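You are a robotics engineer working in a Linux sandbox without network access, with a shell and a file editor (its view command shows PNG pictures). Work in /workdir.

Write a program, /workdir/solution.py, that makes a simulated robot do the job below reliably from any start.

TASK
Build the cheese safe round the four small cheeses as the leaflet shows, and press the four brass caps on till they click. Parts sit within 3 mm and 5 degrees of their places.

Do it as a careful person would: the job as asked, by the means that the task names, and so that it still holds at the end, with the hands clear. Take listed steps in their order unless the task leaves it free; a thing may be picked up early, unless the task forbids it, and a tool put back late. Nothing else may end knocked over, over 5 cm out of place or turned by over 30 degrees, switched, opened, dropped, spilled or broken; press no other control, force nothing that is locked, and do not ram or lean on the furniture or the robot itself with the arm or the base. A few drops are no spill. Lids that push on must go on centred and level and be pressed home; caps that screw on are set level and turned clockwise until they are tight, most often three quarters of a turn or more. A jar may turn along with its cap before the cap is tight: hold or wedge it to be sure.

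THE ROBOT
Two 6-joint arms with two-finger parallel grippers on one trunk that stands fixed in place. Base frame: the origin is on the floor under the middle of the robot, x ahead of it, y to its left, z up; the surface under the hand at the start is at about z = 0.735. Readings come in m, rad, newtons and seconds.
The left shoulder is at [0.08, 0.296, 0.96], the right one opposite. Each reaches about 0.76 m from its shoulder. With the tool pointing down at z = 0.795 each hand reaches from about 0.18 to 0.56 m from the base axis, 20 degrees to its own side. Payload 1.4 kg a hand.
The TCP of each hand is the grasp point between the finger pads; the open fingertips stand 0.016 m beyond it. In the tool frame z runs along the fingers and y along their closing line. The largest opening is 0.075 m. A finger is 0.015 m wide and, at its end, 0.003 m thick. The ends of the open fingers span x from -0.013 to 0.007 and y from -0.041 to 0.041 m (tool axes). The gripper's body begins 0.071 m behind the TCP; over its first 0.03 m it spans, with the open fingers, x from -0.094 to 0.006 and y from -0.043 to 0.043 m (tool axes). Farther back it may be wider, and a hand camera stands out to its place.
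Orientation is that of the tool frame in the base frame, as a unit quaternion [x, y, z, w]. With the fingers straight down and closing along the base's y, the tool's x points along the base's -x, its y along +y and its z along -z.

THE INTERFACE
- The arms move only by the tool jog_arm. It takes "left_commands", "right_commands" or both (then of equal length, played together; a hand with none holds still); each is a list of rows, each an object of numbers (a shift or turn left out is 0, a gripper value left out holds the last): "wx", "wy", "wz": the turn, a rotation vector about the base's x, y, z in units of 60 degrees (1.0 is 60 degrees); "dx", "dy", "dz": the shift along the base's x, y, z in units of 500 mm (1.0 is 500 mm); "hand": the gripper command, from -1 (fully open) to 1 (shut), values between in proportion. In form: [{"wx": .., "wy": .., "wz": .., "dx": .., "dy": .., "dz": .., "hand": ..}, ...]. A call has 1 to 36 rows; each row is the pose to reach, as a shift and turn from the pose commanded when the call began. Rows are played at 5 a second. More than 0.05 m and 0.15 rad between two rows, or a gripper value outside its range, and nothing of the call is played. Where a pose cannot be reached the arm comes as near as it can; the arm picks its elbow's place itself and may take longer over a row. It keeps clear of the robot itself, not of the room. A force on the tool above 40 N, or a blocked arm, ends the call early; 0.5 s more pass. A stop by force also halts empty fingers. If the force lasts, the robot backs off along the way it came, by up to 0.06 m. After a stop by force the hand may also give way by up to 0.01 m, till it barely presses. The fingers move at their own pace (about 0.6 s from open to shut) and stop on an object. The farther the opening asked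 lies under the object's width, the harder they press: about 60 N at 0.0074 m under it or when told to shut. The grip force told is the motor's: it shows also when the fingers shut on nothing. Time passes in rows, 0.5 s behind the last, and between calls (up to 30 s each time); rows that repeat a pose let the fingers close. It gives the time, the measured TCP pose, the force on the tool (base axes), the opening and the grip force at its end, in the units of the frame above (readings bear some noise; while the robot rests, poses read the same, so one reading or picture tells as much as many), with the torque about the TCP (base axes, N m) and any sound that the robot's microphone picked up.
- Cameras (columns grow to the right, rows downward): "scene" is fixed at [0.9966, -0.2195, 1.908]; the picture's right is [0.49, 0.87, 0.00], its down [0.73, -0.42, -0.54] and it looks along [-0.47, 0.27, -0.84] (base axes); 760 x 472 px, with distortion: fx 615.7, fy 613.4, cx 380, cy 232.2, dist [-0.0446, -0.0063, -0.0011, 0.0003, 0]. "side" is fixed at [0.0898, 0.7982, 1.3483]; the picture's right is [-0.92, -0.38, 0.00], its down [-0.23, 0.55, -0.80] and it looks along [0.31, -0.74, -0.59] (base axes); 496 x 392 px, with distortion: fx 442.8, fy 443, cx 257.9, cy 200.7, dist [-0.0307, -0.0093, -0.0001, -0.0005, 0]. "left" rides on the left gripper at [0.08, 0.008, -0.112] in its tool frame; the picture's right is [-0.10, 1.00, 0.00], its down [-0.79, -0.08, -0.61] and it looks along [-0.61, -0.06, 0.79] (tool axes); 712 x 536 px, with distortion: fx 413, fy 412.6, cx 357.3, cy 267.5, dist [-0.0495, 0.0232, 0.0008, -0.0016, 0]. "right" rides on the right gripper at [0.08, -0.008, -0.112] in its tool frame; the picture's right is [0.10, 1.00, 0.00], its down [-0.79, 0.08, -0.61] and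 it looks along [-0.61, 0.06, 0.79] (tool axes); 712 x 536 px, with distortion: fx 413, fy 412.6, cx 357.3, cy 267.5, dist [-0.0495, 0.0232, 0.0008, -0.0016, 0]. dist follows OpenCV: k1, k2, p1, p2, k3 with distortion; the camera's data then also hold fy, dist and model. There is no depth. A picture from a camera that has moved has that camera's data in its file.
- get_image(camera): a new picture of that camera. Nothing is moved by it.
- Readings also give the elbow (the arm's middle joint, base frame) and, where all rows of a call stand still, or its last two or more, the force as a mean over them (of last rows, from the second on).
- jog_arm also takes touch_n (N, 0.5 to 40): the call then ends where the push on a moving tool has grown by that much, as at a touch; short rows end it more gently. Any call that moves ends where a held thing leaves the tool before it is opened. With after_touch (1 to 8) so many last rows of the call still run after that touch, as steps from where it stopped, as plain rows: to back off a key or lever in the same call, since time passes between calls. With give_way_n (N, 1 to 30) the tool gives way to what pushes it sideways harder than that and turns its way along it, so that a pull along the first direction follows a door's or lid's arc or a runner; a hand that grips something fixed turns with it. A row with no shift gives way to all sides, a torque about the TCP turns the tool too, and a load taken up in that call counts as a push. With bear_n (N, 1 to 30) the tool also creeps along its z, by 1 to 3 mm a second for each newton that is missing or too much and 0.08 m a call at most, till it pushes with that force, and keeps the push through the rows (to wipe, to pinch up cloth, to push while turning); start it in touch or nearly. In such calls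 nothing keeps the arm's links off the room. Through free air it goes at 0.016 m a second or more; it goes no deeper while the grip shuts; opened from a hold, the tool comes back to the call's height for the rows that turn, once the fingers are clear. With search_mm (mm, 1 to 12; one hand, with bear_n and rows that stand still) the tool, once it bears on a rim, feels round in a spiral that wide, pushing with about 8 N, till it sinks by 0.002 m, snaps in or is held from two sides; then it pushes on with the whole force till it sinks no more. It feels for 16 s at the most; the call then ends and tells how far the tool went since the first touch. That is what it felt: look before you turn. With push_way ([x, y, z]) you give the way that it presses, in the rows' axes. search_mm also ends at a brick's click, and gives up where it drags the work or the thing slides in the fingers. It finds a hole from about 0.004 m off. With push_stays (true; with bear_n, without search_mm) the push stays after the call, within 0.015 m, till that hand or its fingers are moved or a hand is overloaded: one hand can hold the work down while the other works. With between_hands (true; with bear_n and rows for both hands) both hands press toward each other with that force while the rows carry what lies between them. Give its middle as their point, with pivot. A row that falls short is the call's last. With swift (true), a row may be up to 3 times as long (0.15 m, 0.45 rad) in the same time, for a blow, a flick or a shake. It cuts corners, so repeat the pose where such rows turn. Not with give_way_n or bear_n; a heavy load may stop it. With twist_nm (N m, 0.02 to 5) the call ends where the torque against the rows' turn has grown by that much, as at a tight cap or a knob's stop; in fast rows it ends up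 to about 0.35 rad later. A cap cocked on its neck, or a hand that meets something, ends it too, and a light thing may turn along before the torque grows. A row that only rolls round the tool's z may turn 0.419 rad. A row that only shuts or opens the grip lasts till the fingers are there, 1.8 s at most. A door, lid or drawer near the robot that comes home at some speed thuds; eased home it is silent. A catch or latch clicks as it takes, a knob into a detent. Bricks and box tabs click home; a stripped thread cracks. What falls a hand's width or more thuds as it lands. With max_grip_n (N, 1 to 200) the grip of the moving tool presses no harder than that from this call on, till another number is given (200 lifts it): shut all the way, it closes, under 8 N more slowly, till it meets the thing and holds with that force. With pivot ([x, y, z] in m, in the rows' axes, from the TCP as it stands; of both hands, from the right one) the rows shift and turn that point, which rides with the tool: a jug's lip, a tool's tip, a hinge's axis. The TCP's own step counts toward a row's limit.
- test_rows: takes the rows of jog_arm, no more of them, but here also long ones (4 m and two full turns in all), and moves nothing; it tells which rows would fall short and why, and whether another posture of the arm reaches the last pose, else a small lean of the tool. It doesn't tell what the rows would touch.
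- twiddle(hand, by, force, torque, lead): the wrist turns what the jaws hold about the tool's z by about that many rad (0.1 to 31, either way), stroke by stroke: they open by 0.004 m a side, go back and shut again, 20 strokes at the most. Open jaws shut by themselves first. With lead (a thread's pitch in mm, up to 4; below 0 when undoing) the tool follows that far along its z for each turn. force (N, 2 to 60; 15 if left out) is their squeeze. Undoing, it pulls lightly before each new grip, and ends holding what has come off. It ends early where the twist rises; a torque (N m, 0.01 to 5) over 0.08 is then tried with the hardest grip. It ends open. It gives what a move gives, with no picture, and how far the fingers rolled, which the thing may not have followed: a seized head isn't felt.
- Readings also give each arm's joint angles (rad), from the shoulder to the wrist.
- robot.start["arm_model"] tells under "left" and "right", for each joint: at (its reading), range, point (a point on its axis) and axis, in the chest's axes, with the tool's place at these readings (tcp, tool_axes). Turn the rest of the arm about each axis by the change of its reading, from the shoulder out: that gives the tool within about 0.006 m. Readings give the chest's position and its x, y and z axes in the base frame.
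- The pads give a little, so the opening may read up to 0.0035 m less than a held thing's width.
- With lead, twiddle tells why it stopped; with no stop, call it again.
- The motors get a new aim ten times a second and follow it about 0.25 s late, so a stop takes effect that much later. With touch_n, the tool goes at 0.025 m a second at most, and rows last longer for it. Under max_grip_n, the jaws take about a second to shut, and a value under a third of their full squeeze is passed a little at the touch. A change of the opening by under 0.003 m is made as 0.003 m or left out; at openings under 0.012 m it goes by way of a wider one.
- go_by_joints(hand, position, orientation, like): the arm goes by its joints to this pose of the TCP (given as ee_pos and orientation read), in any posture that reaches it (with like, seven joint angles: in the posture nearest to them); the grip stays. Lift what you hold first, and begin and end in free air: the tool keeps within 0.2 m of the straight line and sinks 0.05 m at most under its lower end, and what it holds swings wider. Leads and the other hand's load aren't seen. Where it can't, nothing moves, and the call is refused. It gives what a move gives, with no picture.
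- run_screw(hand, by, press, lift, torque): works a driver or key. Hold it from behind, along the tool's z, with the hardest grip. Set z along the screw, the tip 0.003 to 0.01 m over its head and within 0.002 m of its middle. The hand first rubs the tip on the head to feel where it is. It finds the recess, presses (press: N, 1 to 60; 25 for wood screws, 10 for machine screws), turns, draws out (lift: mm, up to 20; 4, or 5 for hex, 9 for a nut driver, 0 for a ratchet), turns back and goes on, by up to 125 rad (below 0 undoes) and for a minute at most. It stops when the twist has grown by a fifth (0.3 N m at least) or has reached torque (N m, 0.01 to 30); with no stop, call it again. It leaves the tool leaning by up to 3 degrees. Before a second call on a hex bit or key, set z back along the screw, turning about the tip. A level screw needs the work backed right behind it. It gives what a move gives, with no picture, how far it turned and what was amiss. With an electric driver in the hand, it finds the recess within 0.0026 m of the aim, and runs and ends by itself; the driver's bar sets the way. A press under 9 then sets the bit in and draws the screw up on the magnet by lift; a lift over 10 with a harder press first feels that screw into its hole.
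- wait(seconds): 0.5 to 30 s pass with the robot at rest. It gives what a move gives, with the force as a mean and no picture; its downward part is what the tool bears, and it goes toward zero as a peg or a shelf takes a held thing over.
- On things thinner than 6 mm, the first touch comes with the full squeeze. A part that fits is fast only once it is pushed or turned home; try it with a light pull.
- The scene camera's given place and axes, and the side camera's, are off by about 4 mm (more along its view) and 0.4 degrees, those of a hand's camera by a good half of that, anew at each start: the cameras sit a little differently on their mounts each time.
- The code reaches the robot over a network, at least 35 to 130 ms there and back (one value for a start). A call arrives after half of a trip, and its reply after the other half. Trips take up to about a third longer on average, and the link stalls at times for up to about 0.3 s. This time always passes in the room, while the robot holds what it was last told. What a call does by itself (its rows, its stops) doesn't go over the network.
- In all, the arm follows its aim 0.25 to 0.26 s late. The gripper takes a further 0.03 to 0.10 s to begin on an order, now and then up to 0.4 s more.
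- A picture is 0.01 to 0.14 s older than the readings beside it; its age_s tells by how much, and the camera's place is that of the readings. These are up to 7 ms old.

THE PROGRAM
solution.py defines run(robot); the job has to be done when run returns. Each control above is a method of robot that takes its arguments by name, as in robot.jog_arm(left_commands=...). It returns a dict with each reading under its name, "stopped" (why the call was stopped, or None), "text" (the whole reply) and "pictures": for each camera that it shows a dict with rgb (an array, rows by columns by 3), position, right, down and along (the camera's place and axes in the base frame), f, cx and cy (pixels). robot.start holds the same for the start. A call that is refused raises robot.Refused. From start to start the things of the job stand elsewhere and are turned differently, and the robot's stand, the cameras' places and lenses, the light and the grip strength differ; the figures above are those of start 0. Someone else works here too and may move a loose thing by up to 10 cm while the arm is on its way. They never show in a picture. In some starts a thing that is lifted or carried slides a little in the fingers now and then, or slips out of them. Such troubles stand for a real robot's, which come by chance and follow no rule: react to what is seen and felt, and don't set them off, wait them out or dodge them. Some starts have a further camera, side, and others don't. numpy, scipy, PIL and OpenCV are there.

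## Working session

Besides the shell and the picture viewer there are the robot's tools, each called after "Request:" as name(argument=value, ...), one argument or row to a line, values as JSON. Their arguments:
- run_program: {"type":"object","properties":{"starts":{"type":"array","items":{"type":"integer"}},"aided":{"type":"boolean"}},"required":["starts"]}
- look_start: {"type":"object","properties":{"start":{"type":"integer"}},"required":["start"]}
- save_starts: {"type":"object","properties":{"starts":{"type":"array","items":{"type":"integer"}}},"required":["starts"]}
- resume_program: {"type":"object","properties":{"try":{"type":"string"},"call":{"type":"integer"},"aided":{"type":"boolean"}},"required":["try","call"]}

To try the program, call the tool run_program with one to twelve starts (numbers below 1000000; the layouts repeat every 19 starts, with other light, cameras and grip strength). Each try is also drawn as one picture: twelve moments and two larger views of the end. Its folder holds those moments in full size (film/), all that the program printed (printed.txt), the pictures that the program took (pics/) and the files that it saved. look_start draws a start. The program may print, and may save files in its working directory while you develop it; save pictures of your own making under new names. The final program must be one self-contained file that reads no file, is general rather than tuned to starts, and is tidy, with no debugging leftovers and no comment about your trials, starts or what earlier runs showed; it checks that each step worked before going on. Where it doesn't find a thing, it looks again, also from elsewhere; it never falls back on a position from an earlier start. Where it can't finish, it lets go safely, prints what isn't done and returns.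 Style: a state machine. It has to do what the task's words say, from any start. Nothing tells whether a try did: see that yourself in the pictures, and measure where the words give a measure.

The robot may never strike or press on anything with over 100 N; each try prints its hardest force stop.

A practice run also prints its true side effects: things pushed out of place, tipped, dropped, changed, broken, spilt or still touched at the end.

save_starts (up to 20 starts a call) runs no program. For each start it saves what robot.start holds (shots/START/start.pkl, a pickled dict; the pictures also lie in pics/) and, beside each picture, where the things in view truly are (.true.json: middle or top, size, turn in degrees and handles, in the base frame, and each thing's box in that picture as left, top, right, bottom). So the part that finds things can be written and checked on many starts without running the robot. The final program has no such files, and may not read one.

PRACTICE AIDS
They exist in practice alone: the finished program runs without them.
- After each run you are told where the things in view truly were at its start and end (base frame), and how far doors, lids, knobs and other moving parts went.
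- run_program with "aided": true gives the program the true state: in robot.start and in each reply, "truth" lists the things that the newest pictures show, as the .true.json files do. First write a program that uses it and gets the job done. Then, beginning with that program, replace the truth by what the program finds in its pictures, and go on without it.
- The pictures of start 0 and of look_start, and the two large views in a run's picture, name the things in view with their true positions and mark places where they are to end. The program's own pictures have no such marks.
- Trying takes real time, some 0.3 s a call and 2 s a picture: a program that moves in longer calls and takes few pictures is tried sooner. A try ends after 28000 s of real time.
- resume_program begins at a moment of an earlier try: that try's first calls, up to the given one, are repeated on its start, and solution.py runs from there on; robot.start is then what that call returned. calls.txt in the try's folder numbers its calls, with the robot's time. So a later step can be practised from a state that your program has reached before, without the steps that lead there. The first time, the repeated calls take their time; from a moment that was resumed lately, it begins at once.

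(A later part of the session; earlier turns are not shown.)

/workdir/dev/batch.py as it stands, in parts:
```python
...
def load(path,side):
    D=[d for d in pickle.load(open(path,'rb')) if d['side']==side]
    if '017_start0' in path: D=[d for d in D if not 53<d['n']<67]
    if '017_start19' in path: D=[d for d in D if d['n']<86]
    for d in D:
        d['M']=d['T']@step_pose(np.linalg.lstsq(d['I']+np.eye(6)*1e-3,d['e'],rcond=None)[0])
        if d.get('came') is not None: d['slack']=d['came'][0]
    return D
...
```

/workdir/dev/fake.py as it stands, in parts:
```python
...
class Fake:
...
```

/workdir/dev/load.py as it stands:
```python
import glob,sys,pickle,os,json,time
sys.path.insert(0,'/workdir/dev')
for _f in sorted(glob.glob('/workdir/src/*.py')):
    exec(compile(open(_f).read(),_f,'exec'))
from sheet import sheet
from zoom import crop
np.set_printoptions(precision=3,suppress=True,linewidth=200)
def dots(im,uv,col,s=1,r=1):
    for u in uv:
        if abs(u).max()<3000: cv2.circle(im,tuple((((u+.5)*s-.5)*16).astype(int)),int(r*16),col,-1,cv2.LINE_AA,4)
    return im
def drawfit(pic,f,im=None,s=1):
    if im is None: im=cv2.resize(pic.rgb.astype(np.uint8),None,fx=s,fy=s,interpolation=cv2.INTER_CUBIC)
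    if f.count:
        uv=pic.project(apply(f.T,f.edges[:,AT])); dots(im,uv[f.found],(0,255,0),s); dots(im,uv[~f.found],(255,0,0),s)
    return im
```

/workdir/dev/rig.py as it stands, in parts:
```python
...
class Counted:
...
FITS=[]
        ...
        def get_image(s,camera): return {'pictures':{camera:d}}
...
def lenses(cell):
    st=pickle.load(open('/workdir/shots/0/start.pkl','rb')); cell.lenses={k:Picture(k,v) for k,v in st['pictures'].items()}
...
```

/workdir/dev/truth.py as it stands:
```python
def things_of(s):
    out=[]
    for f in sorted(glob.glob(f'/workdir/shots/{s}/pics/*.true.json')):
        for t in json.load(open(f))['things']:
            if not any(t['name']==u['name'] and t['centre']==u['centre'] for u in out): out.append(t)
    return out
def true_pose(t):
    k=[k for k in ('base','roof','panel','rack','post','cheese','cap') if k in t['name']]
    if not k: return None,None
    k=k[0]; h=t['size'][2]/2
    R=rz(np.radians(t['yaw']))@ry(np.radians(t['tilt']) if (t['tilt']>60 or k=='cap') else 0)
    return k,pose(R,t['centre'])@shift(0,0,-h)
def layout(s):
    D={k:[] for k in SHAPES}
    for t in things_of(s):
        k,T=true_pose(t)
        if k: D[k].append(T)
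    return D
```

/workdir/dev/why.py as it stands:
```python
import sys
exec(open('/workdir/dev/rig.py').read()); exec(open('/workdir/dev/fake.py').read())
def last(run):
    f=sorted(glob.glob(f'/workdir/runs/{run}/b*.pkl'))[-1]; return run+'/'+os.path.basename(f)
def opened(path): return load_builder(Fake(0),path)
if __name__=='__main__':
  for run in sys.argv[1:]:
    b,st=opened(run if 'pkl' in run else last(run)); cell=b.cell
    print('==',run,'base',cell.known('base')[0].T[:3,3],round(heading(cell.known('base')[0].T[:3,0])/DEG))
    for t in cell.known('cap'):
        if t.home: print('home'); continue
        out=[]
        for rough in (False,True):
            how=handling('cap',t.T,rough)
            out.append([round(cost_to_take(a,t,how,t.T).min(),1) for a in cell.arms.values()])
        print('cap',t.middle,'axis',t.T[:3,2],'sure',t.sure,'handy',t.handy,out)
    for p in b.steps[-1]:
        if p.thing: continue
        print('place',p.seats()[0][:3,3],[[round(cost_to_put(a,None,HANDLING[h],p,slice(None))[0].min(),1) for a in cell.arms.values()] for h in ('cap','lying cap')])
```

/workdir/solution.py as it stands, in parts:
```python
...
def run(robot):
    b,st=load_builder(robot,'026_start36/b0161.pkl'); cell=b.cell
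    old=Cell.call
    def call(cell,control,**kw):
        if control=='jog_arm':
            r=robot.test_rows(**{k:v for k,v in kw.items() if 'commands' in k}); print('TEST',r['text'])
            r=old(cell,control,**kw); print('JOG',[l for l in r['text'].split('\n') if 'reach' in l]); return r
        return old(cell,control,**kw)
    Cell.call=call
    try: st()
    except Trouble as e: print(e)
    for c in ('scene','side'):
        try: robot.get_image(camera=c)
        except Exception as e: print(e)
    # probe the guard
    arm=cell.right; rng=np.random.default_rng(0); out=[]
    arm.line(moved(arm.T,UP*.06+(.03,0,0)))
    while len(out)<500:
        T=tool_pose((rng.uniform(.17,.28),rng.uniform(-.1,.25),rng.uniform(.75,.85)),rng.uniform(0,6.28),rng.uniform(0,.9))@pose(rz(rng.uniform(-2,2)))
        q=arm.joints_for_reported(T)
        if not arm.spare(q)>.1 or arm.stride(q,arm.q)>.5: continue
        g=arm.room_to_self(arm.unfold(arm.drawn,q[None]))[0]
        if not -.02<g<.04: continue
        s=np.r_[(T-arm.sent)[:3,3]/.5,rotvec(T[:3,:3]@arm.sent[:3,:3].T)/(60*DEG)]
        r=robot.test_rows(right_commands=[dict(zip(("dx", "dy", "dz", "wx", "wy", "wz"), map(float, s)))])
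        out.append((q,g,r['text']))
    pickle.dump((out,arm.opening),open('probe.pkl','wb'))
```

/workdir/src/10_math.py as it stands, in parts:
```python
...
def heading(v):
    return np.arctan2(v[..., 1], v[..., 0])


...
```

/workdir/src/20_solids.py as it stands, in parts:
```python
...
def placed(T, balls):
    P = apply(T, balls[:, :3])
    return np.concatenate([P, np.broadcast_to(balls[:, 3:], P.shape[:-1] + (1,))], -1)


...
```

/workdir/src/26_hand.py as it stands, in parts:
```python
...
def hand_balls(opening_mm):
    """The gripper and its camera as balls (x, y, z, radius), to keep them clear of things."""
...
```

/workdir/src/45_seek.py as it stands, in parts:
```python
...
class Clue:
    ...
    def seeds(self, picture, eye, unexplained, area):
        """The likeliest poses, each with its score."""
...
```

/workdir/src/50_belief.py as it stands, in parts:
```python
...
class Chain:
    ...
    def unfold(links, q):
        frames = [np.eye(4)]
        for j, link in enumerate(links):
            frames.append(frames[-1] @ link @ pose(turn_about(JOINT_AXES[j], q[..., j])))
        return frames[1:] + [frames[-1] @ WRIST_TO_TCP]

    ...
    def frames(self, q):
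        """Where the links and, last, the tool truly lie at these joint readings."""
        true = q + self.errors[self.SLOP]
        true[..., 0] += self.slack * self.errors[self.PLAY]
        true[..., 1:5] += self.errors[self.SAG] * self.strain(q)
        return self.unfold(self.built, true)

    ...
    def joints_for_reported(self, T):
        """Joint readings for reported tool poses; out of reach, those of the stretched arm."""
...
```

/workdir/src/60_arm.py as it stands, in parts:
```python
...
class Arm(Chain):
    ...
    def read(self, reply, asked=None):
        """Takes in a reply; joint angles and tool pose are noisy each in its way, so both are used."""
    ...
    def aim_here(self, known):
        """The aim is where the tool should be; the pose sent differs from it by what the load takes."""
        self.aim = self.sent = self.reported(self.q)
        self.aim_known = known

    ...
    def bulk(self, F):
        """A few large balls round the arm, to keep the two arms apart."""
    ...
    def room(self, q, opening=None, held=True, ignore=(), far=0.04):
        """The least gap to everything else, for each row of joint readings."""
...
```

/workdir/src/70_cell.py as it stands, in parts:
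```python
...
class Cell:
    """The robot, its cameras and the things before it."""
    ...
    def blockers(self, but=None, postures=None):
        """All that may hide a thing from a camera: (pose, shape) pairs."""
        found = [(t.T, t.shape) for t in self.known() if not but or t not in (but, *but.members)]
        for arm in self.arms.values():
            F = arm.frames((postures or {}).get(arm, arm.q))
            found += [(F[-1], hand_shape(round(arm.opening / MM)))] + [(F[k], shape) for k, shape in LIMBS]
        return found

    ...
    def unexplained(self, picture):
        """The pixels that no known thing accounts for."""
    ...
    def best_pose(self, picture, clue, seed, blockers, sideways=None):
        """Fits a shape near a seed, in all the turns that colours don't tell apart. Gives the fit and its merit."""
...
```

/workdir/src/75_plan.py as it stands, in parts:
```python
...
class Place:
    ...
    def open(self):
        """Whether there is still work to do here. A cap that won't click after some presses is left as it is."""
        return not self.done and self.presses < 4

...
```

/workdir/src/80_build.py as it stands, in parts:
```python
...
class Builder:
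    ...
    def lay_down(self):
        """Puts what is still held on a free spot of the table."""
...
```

```bash
cd /workdir; cat > /tmp/a.py <<'E'
__name__='x'
exec(open('/workdir/dev/why.py').read())
out,op=pickle.load(open('/workdir/runs/028_start36/probe.pkl','rb'))
b,st=opened('026_start36/b0161.pkl'); a=b.cell.right
import re
print(op,collections.Counter(re.sub(r'[-\d.]+','',t)[:90] for q,g,t in out))
G=np.array([g for q,g,t in out]); bad=np.array(["robot's body" in t for q,g,t in out]); Q=np.array([q for q,g,t in out])
for lo in np.arange(-.02,.04,.004): m=(G>=lo)&(G<lo+.004); print('%.3f'%lo,m.sum(),bad[m].sum())
F=a.unfold(a.drawn,Q); H=hand_balls(round(op/MM)); B=placed(F[-1],H)
for name,sel in (('fingers',H[:,2]>-.075),('body',(H[:,2]==-.08)),('motor',H[:,3]==.036),('cam',(H[:,2]<-.12)&(H[:,3]<.02))):
    d=np.maximum(B[:,sel,0]-.165,B[:,sel,2]-.92)-B[:,sel,3]; d=d.min(1); print(name,'least gap of free ones',np.sort(d[~bad])[:8]*1000)
D=np.maximum(B[...,0]-.165,B[...,2]-.92)-B[...,3]
for i in np.where(bad&(G>.004))[0][:30]:
    k=D[i].argmin(); print(round(G[i]*1000,1),(H[k]*1000),B[i,k]*1000,re.findall(r'short by [\d.]+',out[i][2]))
E
OMP_NUM_THREADS=1 python3 /tmp/a.py
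```

```text
0.0566 Counter({'every row is in reach': 328, "right hand would fall short: row  (row : the arm would meet the robot's body; short by  m ": 172})
-0.020 30 25
-0.016 31 22
-0.012 40 24
-0.008 37 24
-0.004 38 24
0.000 28 7
0.004 45 20
0.008 37 4
0.012 34 6
0.016 35 7
0.020 31 3
0.024 34 2
0.028 27 1
0.032 30 2
0.036 23 1
fingers least gap of free ones [-30.74 -30.47 -26.87 -26.73 -26.66 -26.56 -26.06 -25.26]
body least gap of free ones [-19.63 -19.5  -18.87 -18.39 -17.49 -15.67 -15.18 -14.79]Traceback (most recent call last):
  File "/tmp/a.py", line 11, in <module>
    d=np.maximum(B[:,sel,0]-.165,B[:,sel,2]-.92)-B[:,sel,3]; d=d.min(1); print(name,'least gap of free ones',np.sort(d[~bad])[:8]*1000)
                                                               ~~~~~^^^
    return umr_minimum(a, axis, None, out, keepdims, initial, where)
ValueError: zero-size array to reduction operation minimum which has no identity
```

```bash
cd /workdir; sed -i 's/H\[:,3\]==.036/H[:,3]>.03/' /tmp/a.py; cat >> /tmp/a.py <<'E'
# fit a box: front x, underside z, half width y
from scipy.optimize import differential_evolution
def gap(p):
    dx=B[...,0]-p[0]; dz=np.maximum(B[...,2]-.96,p[1]-B[...,2]); 
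    d=np.hypot(np.maximum(dx,0),np.maximum(dz,0))+np.minimum(np.maximum(dx,dz),0)
    dx=B[...,0]-p[2]; dy=np.abs(B[...,1])-p[3]
    e=np.hypot(np.maximum(dx,0),np.maximum(dy,0))+np.minimum(np.maximum(dx,dy),0)
    return (np.minimum(d,e)-B[...,3]).min(1)
r=differential_evolution(lambda p:(1/(1+np.exp(np.clip(-gap(p)*np.where(bad,1,-1)/.002,-50,50)))).sum(),[(.1,.22),(.6,.95),(0,.2),(0,.2)],maxiter=40,popsize=10,seed=0)
g=gap(r.x); print(r.x*1000,(bad&(g>0)).sum(),(~bad&(g<0)).sum(),np.sort(g[bad])[-15:]*1000)
E
OMP_NUM_THREADS=1 python3 /tmp/a.py | tail -38
```

```text
0.028 27 1
0.032 30 2
0.036 23 1
fingers least gap of free ones [-30.74 -30.47 -26.87 -26.73 -26.66 -26.56 -26.06 -25.26]
body least gap of free ones [-19.63 -19.5  -18.87 -18.39 -17.49 -15.67 -15.18 -14.79]
motor least gap of free ones [-5.23 -4.18 -4.05 -3.92 -2.38 -1.52 -1.43  0.15]
cam least gap of free ones [-8.96 -2.29 -1.93  2.01  2.5   3.83  4.25  9.04]
18.4 [ 5.2 29.8 13.9  1.3] [139.35 145.51 846.01   1.3 ] ['short by 0.029']
26.2 [ 5.2 29.8 13.9  1.3] [162.83 162.46 843.89   1.3 ] ['short by 0.003']
6.3 [-3.2 29.8 13.9  1.3] [154.78 169.2  770.93   1.3 ] ['short by 0.032']
7.1 [-3.2 29.8 13.9  1.3] [155.59 195.32 829.52   1.3 ] ['short by 0.016']
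6.2 [-3.2 29.8 13.9  1.3] [140.01  66.6  818.57   1.3 ] ['short by 0.04']
4.7 [-82.08  45.84 -55.     7.  ] [160.31 127.98 885.06   7.  ] ['short by 0.014']
6.7 [-82.08  45.84 -55.     7.  ] [162.52 -17.29 872.98   7.  ] ['short by 0.026']
6.5 [-87.   46.5 -68.    7. ] [170.81 127.08 859.18   7.  ] ['short by 0.021']
5.4 [-52.63  41.36 -42.     7.  ] [159.26 140.59 905.24   7.  ] ['short by 0.013']
10.9 [-82.08  45.84 -55.     7.  ] [172.78 157.78 850.95   7.  ] ['short by 0.013']
18.4 [-3.2 29.8 13.9  1.3] [150.25 -40.37 828.9    1.3 ] ['short by 0.05']
14.6 [-87.   46.5 -68.    7. ] [179.18 125.26 842.32   7.  ] ['short by 0.03']
33.9 [ 5.2 29.8 13.9  1.3] [143.89  61.69 767.64   1.3 ] ['short by 0.022']
5.4 [ -0.5   45.84 -55.     7.  ] [169.34  68.74 859.88   7.  ] ['short by 0.027']
15.5 [-3.2 29.8 13.9  1.3] [140.24  52.39 858.01   1.3 ] ['short by 0.04']
16.4 [-3.2 29.8 13.9  1.3] [159.95  63.03 764.06   1.3 ] ['short by 0.043']
6.7 [-87.   46.5 -68.    7. ] [173.88 109.1  843.29   7.  ] ['short by 0.011']
4.6 [-87.   46.5 -68.    7. ] [173.7   39.29 860.87   7.  ] ['short by 0.01']
5.2 [ 5.2 29.8 13.9  1.3] [146.88 108.1  848.74   1.3 ] ['short by 0.025']
25.8 [-3.2 29.8 13.9  1.3] [162.79 -53.61 756.79   1.3 ] ['short by 0.083']
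16.6 [-82.08  45.84 -55.     7.  ] [175.84 131.66 848.83   7.  ] ['short by 0.014']
34.1 [ 5.2 29.8 13.9  1.3] [161.55 117.51 848.76   1.3 ] ['short by 0.014']
8.3 [-87.   46.5 -68.    7. ] [172.81 123.21 853.72   7.  ] ['short by 0.024']
7.7 [-82.08  45.84 -55.     7.  ] [164.82  25.01 862.01   7.  ] ['short by 0.029']
6.8 [-3.2 29.8 13.9  1.3] [158.82 137.19 757.25   1.3 ] ['short by 0.038']
6.5 [-73.01  45.84 -55.     7.  ] [163.69  86.79 917.6    7.  ] ['short by 0.009']
13.1 [-82.08  45.84 -55.     7.  ] [174.06 221.18 845.52   7.  ] ['short by 0.017']
21.7 [-3.2 29.8 13.9  1.3] [153.22  58.17 800.67   1.3 ] ['short by 0.026']
12.6 [-82.08  45.84 -55.     7.  ] [167.49  83.71 869.7    7.  ] ['short by 0.01']
19.6 [-3.2 29.8 13.9  1.3] [142.34  40.62 811.58   1.3 ] ['short by 0.046']
[159.83 707.5   62.13  46.41] 27 76 [ 3.49  3.5   3.99  4.28  4.63  5.34  5.96  5.99  6.88  7.05  7.23  8.62  9.01 12.35 20.66]
```

```bash
cd /workdir; python3 - <<'E'
s=open('/tmp/a.py').read(); s=s[:s.index('for lo in')]
s+='''
F=a.unfold(a.drawn,Q); H=hand_balls(round(op/MM)); B=placed(F[-1],H)
from scipy.optimize import differential_evolution
def bx(B,*d):
    d=np.stack(d); return np.linalg.norm(np.maximum(d,0),axis=0)+np.minimum(d.max(0),0)-B[...,3]
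def gap(p,B=B):
    return np.minimum(bx(B,B[...,0]-p[0],np.maximum(B[...,2]-p[1],p[2]-B[...,2])),bx(B,B[...,0]-p[3],np.abs(B[...,1])-p[4],B[...,2]-.9)).min(1)
for name,BB in (('all',B[:,::2]),('bulk',a.bulk(F)[:,:8])):
  r=differential_evolution(lambda p:(1/(1+np.exp(np.clip(-gap(p,BB)*np.where(bad,1,-1)/.002,-50,50)))).sum(),[(.1,.22),(.8,.98),(.6,.92),(0,.2),(0,.2)],maxiter=50,popsize=10,seed=0)
  g=gap(r.x,BB); print(name,r.x*1000,(bad&(g>0)).sum(),(~bad&(g<0)).sum(),np.sort(g[bad])[-15:]*1000)
'''
open('/tmp/a.py','w').write(s)
E
OMP_NUM_THREADS=1 python3 /tmp/a.py | tail -3
```

```text
0.0566 Counter({'every row is in reach': 328, "right hand would fall short: row  (row : the arm would meet the robot's body; short by  m ": 172})
all [165.98 861.9  658.68  87.27 138.27] 20 7 [ 1.2   1.4   1.47  2.01  3.71  4.23  4.8   5.75  5.82  5.91  6.13  8.15  8.31 12.55 20.36]
bulk [158.4  849.53 662.79  25.55  41.41] 26 13 [ 2.36  2.41  2.94  4.    4.05  4.52  5.71  5.75  5.82  5.86  6.33  7.19  7.43  7.64 10.96]
```

```bash
cd /workdir; grep -n "found base\|move \|TROUBLE\|again base" runs/026_start27/log.txt | cut -c1-130 | head -14; sed -n 296,303p runs/026_start27/log.txt | cut -c1-170; sed -n 826,856p runs/026_start27/log.txt | cut -c1-250; grep "look" runs/026_start26/log.txt | grep leaflet | cut -c1-250 | head
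```

```text
3:[0]   found base [0.5  0.06 0.75] 1.4
196:[147] move cap left 5.4 [0.64 0.07 0.74] [ 0.39 -0.15  0.74] Station tilt 36 35 [-8.67 -0.   14.16] 0.001
213:[163] move rack right 0.4 [ 0.59 -0.17  0.74] [0.49 0.05 0.76] Place tilt 22 22 [ 0.  0. 38.] 0.0
245:[194] move cheese left 0.7 [0.33 0.09 0.74] [0.53 0.03 0.77] Place tilt 16 19 [ 0.  0. 24.] 0.0
281:[222] move cheese left 0.7 [0.34 0.16 0.74] [0.52 0.09 0.77] Place tilt 11 12 [ 0.  0. 24.] 0.0
303:[243] TROUBLE row 1 steps farther than a row can; nothing moved
332:[263] move cheese left 0.6 [0.36 0.02 0.74] [0.47 0.02 0.77] Place tilt 8 12 [ 0.  0. 24.] 0.0
368:[295] move cheese left 0.7 [ 0.3  -0.08  0.75] [0.46 0.08 0.77] Place tilt 2 19 [ 0.  0. 24.] 0.0
404:[324] move post left 1.3 [0.57 0.34 0.74] [ 0.57 -0.01  0.75] Place tilt 40 40 [  0.   0. 105.] 0.0
436:[355] move post left 0.6 [0.56 0.19 0.74] [0.56 0.13 0.75] Place tilt 20 20 [  0.   0. 105.] 0.0
468:[385] move post left 0.6 [0.56 0.29 0.74] [0.42 0.12 0.75] Place tilt 20 20 [  0.   0. 105.] 0.0
500:[414] move post left 0.3 [0.56 0.24 0.74] [ 0.43 -0.02  0.75] Place tilt 20 20 [  0.   0. 105.] 0.0
532:[443] move panel right 9.5 [0.31 0.29 0.74] [0.57 0.06 0.76] Place tilt 80 80 [  0.   0. 107.] 0.032
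596:[505] move panel left 1.5 [0.46 0.29 0.74] [ 0.5  -0.02  0.76] Place tilt 40 40 [  0.   0. 107.] 0.0
[238]    offset [-2.98  0.38 22.69  2.56  5.04 -0.81] ERR 0.3 -0.1 -0.8 yaw 0.0 tilt 5.7/4.0
[238] == lower
[242] look right 0.2s base0 n170 s0.94 x1 d-0.0,-0.1,0.1 r0.0 | rack0 n210 s0.76 x1 d-0.1,-0.0,-0.0 r0.0 | panel3 n69 s0.72 x0 d0.0,-0.0,-0.0 r0.0 | cheese2 n29 s0.70 x1 
[242]    offset [ 2.72 -3.64  9.63 -8.08 -7.13  0.34] ERR -0.8 -0.3 -0.0 yaw 0.0 tilt 10.8/8.0
[243] look left 0.4s base0 n74 s1.00 x1 d-0.4,-0.7,-0.1 r0.1 | rack0 n133 s0.68 x1 d0.0,-0.0,0.0 r0.1 | post1 n87 s0.74 x1 d0.0,0.0,0.3 r0.1 | post0 n49 s0.83 x0 d0.0,-0.
[243]    offset [ 3.38 -3.62  8.55 -7.82 -6.29  0.69] ERR 0.1 -0.3 -1.1 yaw 0.0 tilt 10.0/8.0
[243] miss [ 3.4  -1.55  0.01] 5.6
[243] TROUBLE row 1 steps farther than a row can; nothing moved
[709] look right 0.1s base0 n280 s0.81 x1 d-0.1,0.6,-0.1 r0.1
[709]   again cap [ 0.44 -0.07  0.74]
[709]   found cap [ 0.44 -0.07  0.74] 1.08
[709] reach True True 1.1 5.3
[709] == grasp
[711] look right 0.1s base0 n179 s0.76 x1 d0.2,-0.1,0.1 r0.1 | cap2 n24 s0.87 x2 d-0.8,0.1,1.5 r1.0
[713] grasp miss [ 0.1  -0.73 -0.35] opening 16.4 59.8
[715] look right 0.1s base0 n241 s0.79 x0 d-0.2,0.5,0.2 r0.1
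[715] in hand [-0.6   0.02  0.25  0.09 -0.11 -0.14]
[715] == carry
[717] look right 0.1s roof0 n111 s0.92 x1 d0.4,-0.4,0.7 r0.1
[717]    offset [ 0.86 -0.34 39.58  0.58  0.27 -0.07] 
[719] look left 0.6s roof0 n238 s0.93 x1 d0.2,-0.0,0.0 r0.0 | base0 n204 s0.55 x1 d-0.0,0.1,0.0 r0.0 | base0 n204 s0.55 x1 d-0.0,0.1,0.0 r0.0 | base0 n213 s0.74 x0 d-0.5,1.1,-0.2 r0.2 | base0 n212 s0.70 x0 d-0.5,1.1,-0.0 r0.3
[719]    offset [ 1.19 -0.2  27.8   0.25  0.21 -0.19] 
[720] look right 0.1s roof0 n103 s0.90 x3 d-1.1,-0.6,0.1 r0.2
[720]    offset [ 0.26  0.14 27.69  0.24  0.22 -0.04] 
[720] TROUBLE lost sight of the cap
[720] == recover
[721] == carry
[723] look right 0.1s roof0 n109 s0.92 x1 d-0.4,-0.3,0.3 r0.1
[723]    offset [-0.14 -0.51 34.99 -0.38  0.14  0.03] 
[726] look left 0.2s base0 n242 s0.80 x2 d0.3,-1.0,0.3 r0.2 | roof0 n251 s0.84 x4 d0.0,0.2,0.4 r0.2
[726]    offset [ 0.26  0.31 28.79  0.13  0.21  0.  ] 
[727] look right 0.1s roof0 n104 s0.90 x1 d-0.7,-0.5,-0.0 r0.1
[727]    offset [-0.42  0.43 28.79  0.13  0.22  0.09] 
[727] TROUBLE lost sight of the cap
[727] == recover
[729] == carry
[731] look right 0.1s roof0 n104 s0.92 x1 d-0.3,-0.2,0.2 r0.0
[731]    offset [-0.52 -0.39 32.63 -0.35  0.16  0.11] 
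[733] TROUBLE left hand out of reach, approached as far as the arm can
[136] look right 0.2s leaflet0 n87 s0.60 x9 d-1.8,-1.3,-1.5 r1.1 | leaflet0 n87 s0.54 x8 d-1.6,-1.3,-1.7 r1.0 | leaflet0 n90 s0.67 x4 d0.4,-1.0,-1.4 r2.7 | leaflet0 n90 s0.65 x3 d1.4,-2.2,-2.3 r5.3
```

```bash
cd /workdir; cat > dev/base.py <<'E'
import sys
__name__='x'
exec(open('/workdir/dev/why.py').read())
run=sys.argv[1]; old=None
for f in sorted(glob.glob(f'/workdir/runs/{run}/s*.pkl')):
    st=pickle.load(open(f,'rb')); tr=st['extra'].get('truth') or []
    B=[u for u in tr if 'base' in u['name']]
    if B:
        now=np.r_[np.array(B[0]['centre'])*1000,B[0]['yaw']]
        if old is None or np.abs(now-old).max()>1.5: print(f[-9:],now); old=now
E
python3 dev/base.py 026_start27; sed -n 58,75p runs/026_start26/log.txt | cut -c1-200
```

```text
s0005.pkl [497.  56. 749.  94.]
[25]   found cap [ 0.56 -0.23  0.74] 1.14
[25] == survey
[27] look right 0.1s roof0 n199 s0.98 x3 d1.7,-0.3,-0.2 r0.3 | rack0 n109 s0.84 x1 d-0.4,0.4,-0.2 r0.0
[27] == survey
[29] look right 0.1s roof0 n120 s1.00 x1 d-0.0,-0.2,0.7 r0.1
[29] == survey
[31] look right 0.1s roof0 n263 s0.99 x1 d0.3,0.6,0.3 r0.2 | rack0 n104 s0.87 x0 d0.1,-0.1,-0.3 r0.0
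[31] == survey
[33] look right 0.1s roof0 n205 s0.98 x1 d0.4,-0.3,0.4 r0.1 | rack0 n195 s0.86 x1 d-0.0,0.1,-0.3 r0.0
[33] == survey
[35] look right 0.1s roof0 n145 s1.00 x0 d0.2,-0.4,-0.1 r0.1
[35] == survey
[37] look left 0.1s roof0 n228 s0.95 x3 d-0.9,0.4,1.6 r0.3
[37] == survey
[39] look left 0.1s roof0 n257 s0.99 x1 d1.0,0.7,-0.1 r0.1
[39] == survey
[41] look left 0.1s base0 n143 s0.92 x0 d0.3,-0.4,0.0 r0.1 | roof0 n197 s0.89 x1 d0.3,-0.0,-0.4 r0.1 | rack0 n131 s0.87 x0 d0.0,-0.0,-0.1 r0.0
[41] == survey
```

```bash
cd /workdir; tail -12 runs/026_start27/calls.txt | tr '\n' ';'; ls runs/026_start27/s*.pkl | tail -2; ls runs/026_start27/film | tail -4; python3 - <<'E'
import pickle,glob
for f in sorted(glob.glob('/workdir/runs/026_start27/s*.pkl'))[::25]+sorted(glob.glob('/workdir/runs/026_start27/s*.pkl'))[-1:]:
    st=pickle.load(open(f,'rb')); print(f[-9:],[(u['centre'],u['yaw']) for u in st['extra']['truth'] or [] if 'base' in u['name']])
E
```

```text
749 1540.7 s jog_arm;750 1541.5 s go_by_joints;751 1542.3 s jog_arm;752 1543.1 s go_by_joints;753 1543.9 s jog_arm;754 1544.7 s go_by_joints;755 1552.7 s jog_arm;756 1557.1 s jog_arm;757 1558.9 s jog_arm;758 1560.1 s jog_arm;759 1567.1 s jog_arm;760 1572.3 s jog_arm;runs/026_start27/s0727.pkl
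runs/026_start27/s0731.pkl
08_941s.png
09_1119s.png
10_1378s.png
11_1572s.png
s0005.pkl [([0.497, 0.056, 0.749], 94.0)]
s0055.pkl [([0.497, 0.056, 0.749], 94.0)]
s0105.pkl [([0.497, 0.056, 0.749], 94.0)]
s0158.pkl [([0.497, 0.056, 0.749], 94.0)]
s0228.pkl [([0.497, 0.056, 0.749], 94.0)]
s0291.pkl [([0.497, 0.056, 0.749], 94.0)]
s0358.pkl [([0.497, 0.056, 0.749], 94.0)]
s0430.pkl [([0.497, 0.056, 0.749], 94.0)]
s0504.pkl [([0.497, 0.056, 0.749], 94.0)]
s0566.pkl [([0.497, 0.056, 0.749], 94.0)]
s0633.pkl [([0.497, 0.056, 0.749], 94.0)]
s0701.pkl [([0.497, 0.056, 0.749], 94.0)]
s0731.pkl [([0.497, 0.056, 0.749], 94.0)]
```

View /workdir/runs/026_start27/film.png

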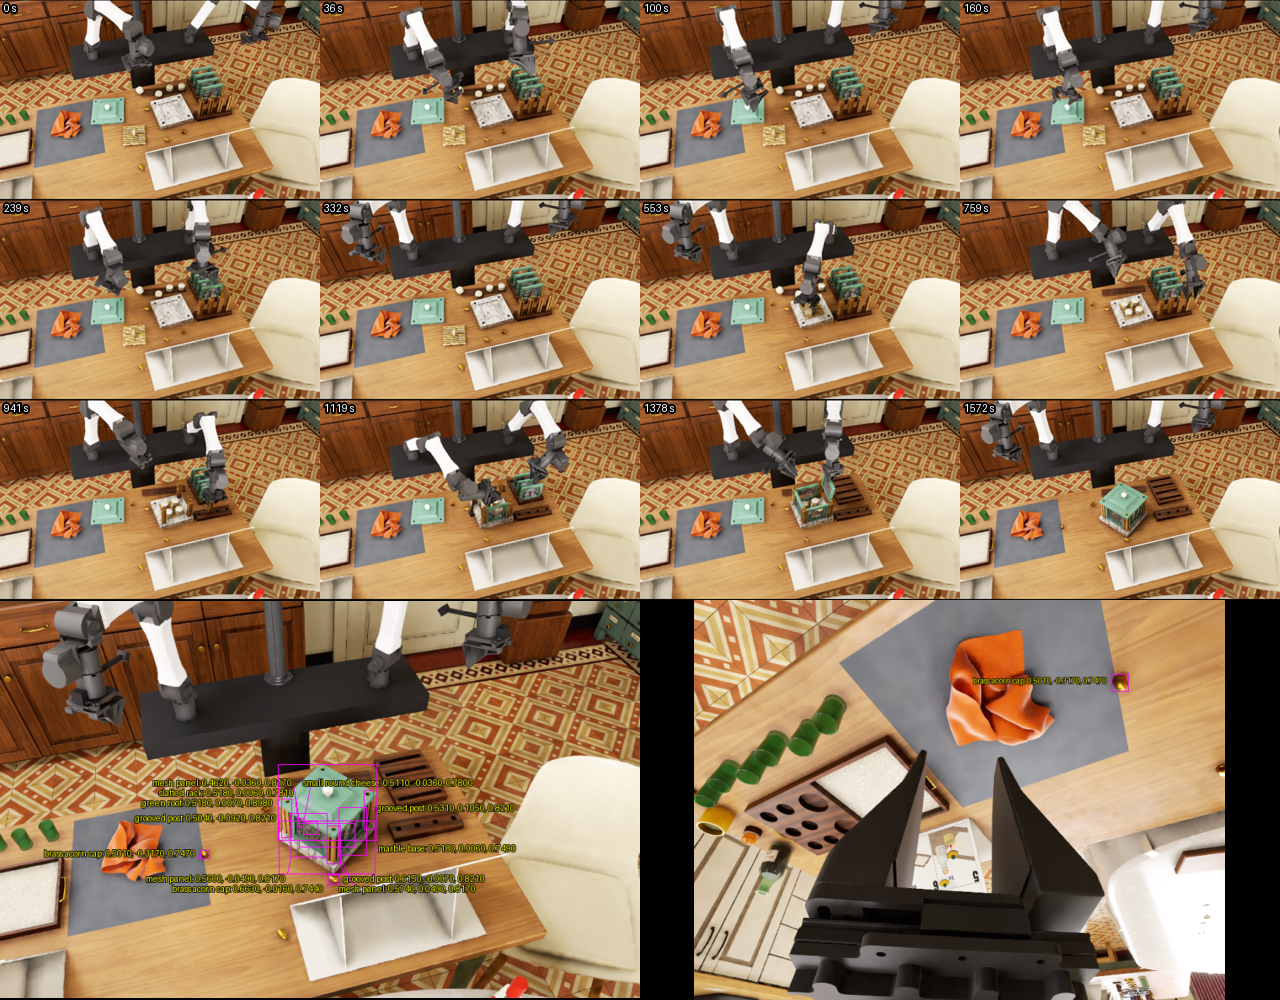

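```bash
cd /workdir; ls runs/026_start27/b07[3-9]*.pkl | tr '\n' ' '; tail -8 runs/026_start27/log.txt | cut -c1-200; cat > solution.py <<'E'
exec(open('/workdir/dev/rig.py').read())
def run(robot):
    print(robot.start['text'])
    for c in ('scene',):
        r=robot.get_image(camera=c); print([(u['centre'],u['yaw']) for u in r['truth'] if 'base' in u['name']])
E
```

```text
runs/026_start27/b0733.pkl runs/026_start27/b0735.pkl runs/026_start27/b0737.pkl runs/026_start27/b0739.pkl runs/026_start27/b0741.pkl runs/026_start27/b0743.pkl runs/026_start27/b0745.pkl runs/026_start27/b0747.pkl runs/026_start27/b0749.pkl [745] TROUBLE right hand out of reach, approached as far as the arm can
[745] == recover
[747] TROUBLE right hand out of reach, approached as far as the arm can
[747] == recover
[749] TROUBLE right hand out of reach, approached as far as the arm can
[749] == recover
[751] TROUBLE right hand out of reach, approached as far as the arm can
[751] == end
```

Request:
resume_program(
  try="026_start27",
  call=755,
  aided=true,
)

```text
start 27: the program ran to its end; ended at 1553 s after 1 calls; force stops 0; side effects: safe cap1 is still touched; picture: runs/029_start27/film.png
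truly, at the start (base frame, m): marble base middle [0.497, 0.056, 0.749], turned 94.0 degrees; grooved post middle [0.568, 0.346, 0.815], turned -91.0 degrees; grooved post middle [0.567, 0.294, 0.815], turned -91.0 degrees; grooved post middle [0.565, 0.242, 0.815], turned -91.0 degrees; grooved post middle [0.564, 0.19, 0.815], turned -91.0 degrees; slatted rack middle [0.592, -0.167, 0.759], turned -100.0 degrees; small round cheese middle [0.343, 0.164, 0.756], turned -96.0 degrees; small round cheese middle [0.335, 0.094, 0.756], turned -26.0 degrees; small round cheese middle [0.363, 0.021, 0.753], turned -117.0 degrees; small round cheese middle [0.303, -0.076, 0.753], turned 149.0 degrees; mesh panel middle [0.314, 0.289, 0.794], turned -89.0 degrees; mesh panel middle [0.364, 0.29, 0.794], turned -89.0 degrees; mesh panel middle [0.414, 0.291, 0.794], turned -89.0 degrees; mesh panel middle [0.464, 0.292, 0.794], turned -89.0 degrees; green roof middle [0.399, -0.273, 0.759], turned -10.0 degrees; brass acorn cap middle [0.663, -0.016, 0.744], turned 51.0 degrees
truly, at the end (base frame, m): marble base middle [0.521, 0.026, 0.749], turned 122.0 degrees; grooved post middle [0.618, 0.003, 0.821], turned -58.0 degrees; grooved post middle [0.424, 0.048, 0.821], turned -58.0 degrees; grooved post middle [0.499, -0.071, 0.821], turned -58.0 degrees; grooved post middle [0.543, 0.122, 0.821], turned -58.0 degrees; slatted rack middle [0.52, 0.025, 0.781], turned -58.0 degrees; small round cheese middle [0.528, 0.064, 0.78], turned -1.0 degrees; small round cheese middle [0.56, 0.013, 0.78], turned 80.0 degrees; small round cheese middle [0.51, -0.02, 0.78], turned -51.0 degrees; small round cheese middle [0.477, 0.032, 0.78], turned -120.0 degrees; mesh panel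 middle [0.58, 0.063, 0.817], turned -58.0 degrees; mesh panel middle [0.484, 0.085, 0.818], turned 32.0 degrees; mesh panel middle [0.461, -0.011, 0.817], turned -58.0 degrees; mesh panel middle [0.558, -0.033, 0.817], turned 32.0 degrees; green roof middle [0.522, 0.026, 0.898], turned 32.0 degrees; brass acorn cap middle [0.663, -0.016, 0.744], turned 51.0 degrees
clock: 1553.1
left_ee_pos: [0.441, 0.1328, 1.0207]
left_orientation: [0.838, 0.403, -0.075, 0.359]
left_wrist_force: [0.8, -0.3, -1.0]
left_moment: [-0.01, 0.04, -0.02]
left_opening: 0.021
left_grasp_force: 0.1
left_joint angles: [0.255, 0.124, 0.0, 1.662, 0.935, 0.927, -1.85]
left_elbow: [0.111, 0.2871, 1.2221]
right_ee_pos: [0.467, -0.2285, 0.7706]
right_orientation: [0.495, 0.849, 0.182, -0.022]
right_wrist_force: [3.9, -1.3, -1.3]
right_moment: [-0.07, 0.06, 0.02]
right_opening: 0.0162
right_grasp_force: 60.0
right_joint angles: [-0.049, 0.763, 0.0, 1.742, 0.501, 1.227, 1.03]
right_elbow: [0.2621, -0.3099, 1.151]
right joints allow a turn about the tool's z of: [0.873, -3.142]
chest position: [-0.0001, 0.0, 0.9598]
chest axes: [[1.0, 0.0, 0.0], [0.0, 1.0, 0.0], [0.0, 0.0, 1.0]]
[([0.521, 0.026, 0.749], 122.0)]
```

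```bash
cd /workdir; mv src /tmp/src_new; cp -r /tmp/src_bak_0510 src; cat > /tmp/a.py <<'E'
__name__='x'
exec(open('/workdir/dev/why.py').read())
for seed in range(4):
    b,st=opened('026_start27/b0749.pkl'); cell=b.cell; cell.rng=np.random.default_rng(seed); arm=cell.right; arm.aim_here(True)
    def play(s,aims,*a,**k):
        Q=s.joints_for_reported(np.array(aims)); print(s.side,len(aims),'room',(s.room(Q,ignore=[s.other])*1000).round(0)); print((s.frames(Q)[-1][:12,:3,3]*1000).round(0).tolist()); s.q=Q[-1]; s.aim_here(True)
        if s is arm: raise KeyError
    Arm.play=play; b.recover=lambda:0
    try: b.lay_down()
    except KeyError: pass
E
OMP_NUM_THREADS=1 python3 /tmp/a.py; rm -r src; mv /tmp/src_new src
```

```text
right 53 room [  12.   10.    7.    7.    5.    4.    4.    3.    2.    0.   -4.   -1.   -7.   -4.   -6.   -9.  -10.   -9.   -0.   10.   20.   32.   33.   28.   23.   19.   16.   13.   11.    9.    8.    3.  -10.  -23.  -34.  -43.
  -55.  -64.  -76.  -77.  -92. -100. -103. -113. -121. -123. -125. -127. -128. -130. -131. -131. -131.]
[[421.0, -19.0, 924.0], [422.0, -23.0, 921.0], [424.0, -28.0, 918.0], [426.0, -34.0, 914.0], [428.0, -40.0, 910.0], [430.0, -47.0, 905.0], [431.0, -54.0, 900.0], [433.0, -62.0, 895.0], [435.0, -70.0, 889.0], [436.0, -79.0, 882.0], [437.0, -87.0, 876.0], [437.0, -96.0, 869.0]]
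right 53 room [  12.   10.    7.    7.    5.    4.    4.    3.    2.    0.   -4.   -1.   -7.   -4.   -6.   -9.  -10.   -9.   -0.   10.   20.   32.   33.   28.   23.   19.   16.   13.   11.    9.    8.    3.  -10.  -23.  -34.  -43.
  -55.  -64.  -76.  -77.  -92. -100. -103. -113. -121. -123. -125. -127. -128. -130. -131. -131. -131.]
[[421.0, -19.0, 924.0], [422.0, -23.0, 921.0], [424.0, -28.0, 918.0], [426.0, -34.0, 914.0], [428.0, -40.0, 910.0], [430.0, -47.0, 905.0], [431.0, -54.0, 900.0], [433.0, -62.0, 895.0], [435.0, -70.0, 889.0], [436.0, -79.0, 882.0], [437.0, -87.0, 876.0], [437.0, -96.0, 869.0]]
right 53 room [  12.   10.    7.    7.    5.    4.    4.    3.    2.    0.   -4.   -1.   -7.   -4.   -6.   -9.  -10.   -9.   -0.   10.   20.   32.   33.   28.   23.   19.   16.   13.   11.    9.    8.    3.  -10.  -23.  -34.  -43.
  -55.  -64.  -76.  -77.  -92. -100. -103. -113. -121. -123. -125. -127. -128. -130. -131. -131. -131.]
[[421.0, -19.0, 924.0], [422.0, -23.0, 921.0], [424.0, -28.0, 918.0], [426.0, -34.0, 914.0], [428.0, -40.0, 910.0], [430.0, -47.0, 905.0], [431.0, -54.0, 900.0], [433.0, -62.0, 895.0], [435.0, -70.0, 889.0], [436.0, -79.0, 882.0], [437.0, -87.0, 876.0], [437.0, -96.0, 869.0]]
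right 53 room [  12.   10.    7.    7.    5.    4.    4.    3.    2.    0.   -4.   -1.   -7.   -4.   -6.   -9.  -10.   -9.   -0.   10.   20.   32.   33.   28.   23.   19.   16.   13.   11.    9.    8.    3.  -10.  -23.  -34.  -43.
  -55.  -64.  -76.  -77.  -92. -100. -103. -113. -121. -123. -125. -127. -128. -130. -131. -131. -131.]
[[421.0, -19.0, 924.0], [422.0, -23.0, 921.0], [424.0, -28.0, 918.0], [426.0, -34.0, 914.0], [428.0, -40.0, 910.0], [430.0, -47.0, 905.0], [431.0, -54.0, 900.0], [433.0, -62.0, 895.0], [435.0, -70.0, 889.0], [436.0, -79.0, 882.0], [437.0, -87.0, 876.0], [437.0, -96.0, 869.0]]
```

```bash
cd /workdir; for r in runs/026_*; do echo "$r first move: $(grep -m1 '] move' $r/log.txt | cut -c1-30) | $(grep 'leaflet' $r/log.txt | grep -v look | tr '\n' ' ' | sed 's/  */ /g;s/leaflet//g' | cut -c1-260)"; done; grep "found\|again\|overview" runs/026_start27/log.txt | sed -n 12,60p | tr '\n' ' ' | sed 's/  */ /g'
```

```text
runs/026_start22 first move: [24] move rack right 0.4 [ 0.5 | [0] found  [0.8 0.07 0.87] 1.25 
runs/026_start23 first move: [294] move cap left 5.1 [0.58  | [0] found  [0.74 0.14 0.87] 1.33 [137] found  [0.74 0.14 0.87] 1.34 [160] found  [0.91 0.51 0.87] 0.95 [188] found  [0.74 0.23 0.87] 0.95 [190] again  [0.74 0.23 0.87] [190] found  [0.73 0.19 0.86] 0.89 [192] again  [0.73 0.19 0.86] [194] found  [0.87 0.17 0.8
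runs/026_start24 first move: [16] move rack right 0.4 [ 0.5 | [0] found  [0.77 0.08 0.87] 1.28 
runs/026_start25 first move: [201] move rack right 0.6 [ 0. | [0] found  [0.8 0.04 0.87] 1.22 [22] found  [ 0.81 -0.05 0.87] 0.77 [24] again  [ 0.81 -0.05 0.87] [90] found  [0.79 0.36 0.87] 0.73 [92] again  [0.79 0.36 0.87] [194] found  [0.8 0.04 0.87] 1.14 
runs/026_start26 first move: [136] move rack right 0.6 [ 0. | [0] found  [0.78 0.08 0.87] 1.3 [119] found  [0.79 0.08 0.87] 1.3 [134] found  [0.78 0.23 0.87] 0.84 
runs/026_start27 first move: [147] move cap left 5.4 [0.64  | [0] found  [0.8 0.07 0.87] 1.28 [137] found  [0.8 0.07 0.87] 1.17 
runs/026_start28 first move: [14] move rack right 0.8 [ 0.5 | [0] found  [0.77 0.13 0.87] 1.23 
runs/026_start30 first move: [24] move rack right 0.6 [ 0.5 | [0] found  [ 0.8 -0.01 0.87] 1.14 [20] found  [ 0.8 -0.09 0.87] 0.89 
runs/026_start32 first move: [135] move rack right 0.8 [ 0. | [0] found  [ 0.81 -0.06 0.87] 1.34 [128] found  [ 0.81 -0.06 0.87] 1.34 
runs/026_start34 first move: [68] move rack right 0.8 [ 0.6 | [0] found  [ 0.84 -0.07 0.87] 1.32 [32] found  [0.99 0.39 0.87] 0.77 [52] found  [0.85 0.07 0.86] 0.91 [66] found  [ 0.85 -0.03 0.87] 0.82 
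runs/026_start35 first move: [18] move rack right 2.3 [ 0.7 | [0] found  [0.78 0.02 0.87] 1.18 
runs/026_start36 first move: [30] move rack right 0.1 [ 0.5 | [0] found  [0.75 0.04 0.87] 1.28 
[0] found cap [0.64 0.08 0.75] 1.4 [0] found cap [ 0.44 -0.07 0.74] 1.25 [0] found cap [ 0.77 -0.17 0.75] 1.25 [0] again cheese [0.34 0.16 0.75] [0] again cheese [ 0.3 -0.08 0.75] [0] again cheese [0.33 0.09 0.75] [0] again cheese [0.36 0.02 0.75] [0] again cap [ 0.44 -0.07 0.74] [0] found cheese [0.33 0.09 0.76] 1.45 [0] found cheese [0.36 0.02 0.75] 1.43 [0] found cheese [0.34 0.16 0.76] 1.41 [0] found cheese [ 0.3 -0.08 0.76] 1.38 [0] found cap [ 0.44 -0.07 0.74] 1.07 [0] == overview [8] again cap [ 0.44 -0.07 0.74] [8] found cap [ 0.44 -0.07 0.74] 1.12 [10] again cap [ 0.66 -0.02 0.74] [10] again cap [ 0.44 -0.07 0.74] [10] found cap [ 0.66 -0.02 0.74] 1.04 [10] found cap [ 0.44 -0.07 0.74] 1.04 [20] again rack [ 0.59 -0.17 0.76] [20] again cap [ 0.44 -0.07 0.74] [20] again cap [ 0.77 -0.17 0.75] [20] found rack [ 0.59 -0.17 0.76] 1.17 [20] found cap [ 0.44 -0.07 0.74] 1.04 [20] found cap [ 0.76 -0.18 0.75] 0.93 [22] again cap [0.64 0.08 0.75] [22] found cap [0.63 0.08 0.74] 1.32 [24] again cap [ 0.76 -0.18 0.75] [28] found cap [ 0.77 -0.18 0.75] 1.12 [30] again cap [ 0.77 -0.18 0.75] [41] found cap [ 0.77 -0.18 0.74] 0.94 [43] again cap [ 0.77 -0.18 0.74] [43] found cap [ 0.77 -0.18 0.75] 0.99 [133] == overview [137] found leaflet [0.8 0.07 0.87] 1.17 [150] again cap [0.63 0.08 0.74] [150] found cap [0.63 0.08 0.74] 1.43 [163] found cap [ 0.39 -0.14 0.74] 1.27 [709] again cap [ 0.44 -0.07 0.74] [709] found cap [ 0.44 -0.07 0.74] 1.08 
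```

```bash
cd /workdir; ls shots | wc -l; cat > /tmp/a.py <<'E'
__name__='x'
exec(open('/workdir/dev/why.py').read())
L=[]
note=lambda *a:L.append(a)
log=lambda *a:0
for n in sorted(map(int,os.listdir('/workdir/shots'))):
    out=[]
    for cam in ('scene','side'):
        cell=Cell(Counted(Fake(n))); L.clear(); FITS.clear()
        if cam not in cell.lenses: continue
        pic=cell.lenses[cam]; eye=cell.cameras[cam].T; clue=CLUES['leaflet'][0]
        for score,seed in clue.seeds(pic,eye,cell.unexplained(pic),TABLE_TOP)[:4]:
            m,T=cell.best_pose(pic,clue,seed,cell.blockers())
            if m>.5: out.append('%s(%.2f %.2f %.0f m%.2f s%.2f)'%(cam[:2],*T[:2,3],heading(T[:3,0])/DEG,m,score))
    print(n,n%19,*out)
E
OMP_NUM_THREADS=1 python3 /tmp/a.py
```

```text
38
0 0 sc(0.63 0.21 3 m0.94 s0.74) sc(0.64 0.11 3 m0.54 s0.60) sc(0.64 0.16 3 m0.56 s0.54) si(0.63 0.20 3 m0.86 s0.67)
1 1 si(0.62 0.08 -2 m0.92 s0.75) si(0.62 0.08 -2 m0.98 s0.66)
2 2 sc(0.70 0.14 -5 m0.82 s0.74) si(0.69 0.15 -5 m0.99 s0.56) si(0.69 0.05 -4 m0.60 s0.53) si(0.70 0.24 -5 m0.67 s0.49)
3 3 sc(0.72 0.09 -4 m0.90 s0.65) sc(0.72 0.09 -4 m0.87 s0.53) sc(0.72 0.21 -4 m0.52 s0.51) si(0.72 0.08 -4 m0.87 s0.70)
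4 4 sc(0.64 0.13 5 m0.89 s0.84) sc(0.64 0.07 5 m0.55 s0.60) si(0.64 0.14 5 m0.94 s0.74) si(0.64 0.14 6 m0.90 s0.55)
5 5 sc(0.68 0.09 -4 m0.93 s0.79) sc(0.68 0.09 -4 m0.90 s0.58) sc(0.68 -0.01 -4 m0.59 s0.53) si(0.68 0.09 -4 m0.91 s0.77)
6 6 sc(0.70 0.03 4 m0.87 s0.50) sc(0.70 0.03 4 m0.87 s0.49) sc(0.70 0.12 4 m0.60 s0.46) si(0.71 0.03 4 m0.95 s0.77) si(0.71 0.03 4 m0.82 s0.60)
7 7 sc(0.70 0.07 2 m0.95 s0.72) sc(0.70 0.08 2 m0.70 s0.58) si(0.69 0.07 2 m0.85 s0.81)
8 8 sc(0.70 0.07 0 m0.91 s0.57) si(0.71 0.07 -0 m0.88 s0.62)
9 9 sc(0.67 0.13 0 m0.81 s0.73) si(0.68 0.13 -0 m0.98 s0.66)
10 10 sc(0.67 0.05 0 m0.93 s0.59) sc(0.67 -0.03 0 m0.65 s0.57) sc(0.67 0.13 0 m0.68 s0.55) si(0.66 0.06 0 m0.89 s0.76) si(0.66 0.06 0 m0.90 s0.58)
11 11 sc(0.70 0.00 1 m0.89 s0.75) sc(0.70 0.04 1 m0.50 s0.58) si(0.70 -0.01 1 m0.93 s0.73)
12 12 sc(0.63 0.13 -0 m0.79 s0.64) si(0.64 0.13 -1 m0.92 s0.83) si(0.64 -0.01 -1 m0.56 s0.61)
13 13 sc(0.73 -0.07 5 m0.97 s0.71) sc(0.72 0.01 4 m0.67 s0.52) si(0.72 -0.07 5 m0.89 s0.64)
14 14 sc(0.63 0.15 -0 m0.60 s0.68) sc(0.63 0.15 -0 m0.59 s0.58) si(0.64 0.16 0 m0.98 s0.59) si(0.64 0.05 0 m0.55 s0.58) si(0.64 0.16 0 m0.92 s0.52)
15 15 sc(0.76 -0.07 -1 m0.92 s0.58) si(0.76 -0.08 -2 m0.83 s0.60)
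16 16 sc(0.69 0.02 1 m0.73 s0.66) si(0.68 0.01 1 m0.92 s0.75)
17 17 sc(0.67 0.04 1 m0.89 s0.59) sc(0.67 -0.10 1 m0.61 s0.59) sc(0.66 0.10 1 m0.53 s0.51) si(0.66 0.04 1 m0.96 s0.77) si(0.66 0.04 2 m0.92 s0.60)
18 18 sc(0.68 0.05 -1 m0.73 s0.73)
19 0 sc(0.63 0.20 3 m0.92 s0.70) si(0.62 0.20 3 m0.96 s0.63) si(0.63 0.11 2 m0.56 s0.59) si(0.62 0.20 3 m0.97 s0.54) si(0.62 0.30 2 m0.50 s0.54)
20 1 sc(0.63 0.09 -3 m0.89 s0.52) si(0.63 0.09 -3 m0.88 s0.67) si(0.75 0.01 -27 m0.50 s0.52)
21 2 sc(0.68 0.14 -5 m0.83 s0.62) si(0.69 0.15 -4 m0.83 s0.67)
22 3 sc(0.71 0.08 -4 m0.90 s0.68) sc(0.70 -0.05 -4 m0.64 s0.54) sc(0.71 0.08 -4 m0.89 s0.54) si(0.71 0.08 -4 m0.96 s0.76) si(0.71 0.08 -4 m0.95 s0.56)
23 4 sc(0.65 0.13 5 m0.87 s0.80) sc(0.65 0.13 5 m0.87 s0.56) si(0.65 0.14 5 m0.95 s0.70) si(0.65 0.14 5 m0.94 s0.56)
24 5 sc(0.68 0.09 -3 m0.99 s0.56) si(0.68 0.09 -3 m0.66 s0.75)
25 6 sc(0.53 -0.02 3 m0.53 s0.43) si(0.71 0.03 3 m0.88 s0.70)
26 7 sc(0.69 0.08 2 m0.96 s0.71) si(0.69 0.07 2 m0.94 s0.66)
27 8 sc(0.71 0.07 -0 m0.97 s0.62) sc(0.88 0.07 -9 m0.58 s0.53) si(0.70 0.07 1 m0.88 s0.64)
28 9 sc(0.67 0.13 -0 m0.77 s0.79) sc(0.67 0.27 0 m0.50 s0.58) si(0.68 0.13 -0 m0.95 s0.81) si(0.68 0.13 0 m0.95 s0.59)
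29 10 sc(0.66 0.04 0 m0.96 s0.79) sc(0.66 0.04 0 m0.96 s0.57) si(0.67 0.05 -0 m0.96 s0.76)
30 11
31 12 sc(0.63 0.13 -1 m0.92 s0.63) sc(0.63 0.13 -1 m0.94 s0.57) si(0.64 0.13 -1 m0.99 s0.70)
32 13 sc(0.72 -0.07 5 m0.97 s0.72) sc(0.72 -0.07 5 m0.97 s0.56) si(0.72 -0.07 5 m0.98 s0.76)
33 14 sc(0.65 0.15 -0 m0.78 s0.64) sc(0.64 0.14 5 m0.51 s0.60) si(0.65 0.16 1 m0.95 s0.59) si(0.65 0.16 0 m0.95 s0.49)
34 15 sc(0.74 -0.07 -1 m0.95 s0.67) sc(0.74 -0.07 -1 m0.91 s0.50) si(0.76 -0.06 -1 m0.95 s0.77)
35 16 sc(0.69 0.02 1 m0.86 s0.68) sc(0.69 0.02 1 m0.86 s0.55)
36 17 sc(0.65 0.04 1 m0.91 s0.79) sc(0.65 0.12 1 m0.53 s0.53) si(0.66 0.05 1 m0.97 s0.72)
37 18 sc(0.69 0.05 -1 m0.84 s0.68) sc(0.81 0.04 -1 m0.52 s0.61) si(0.70 0.04 -1 m0.97 s0.66) si(0.70 0.13 -1 m0.78 s0.51) si(0.70 -0.05 -1 m0.58 s0.50)
```

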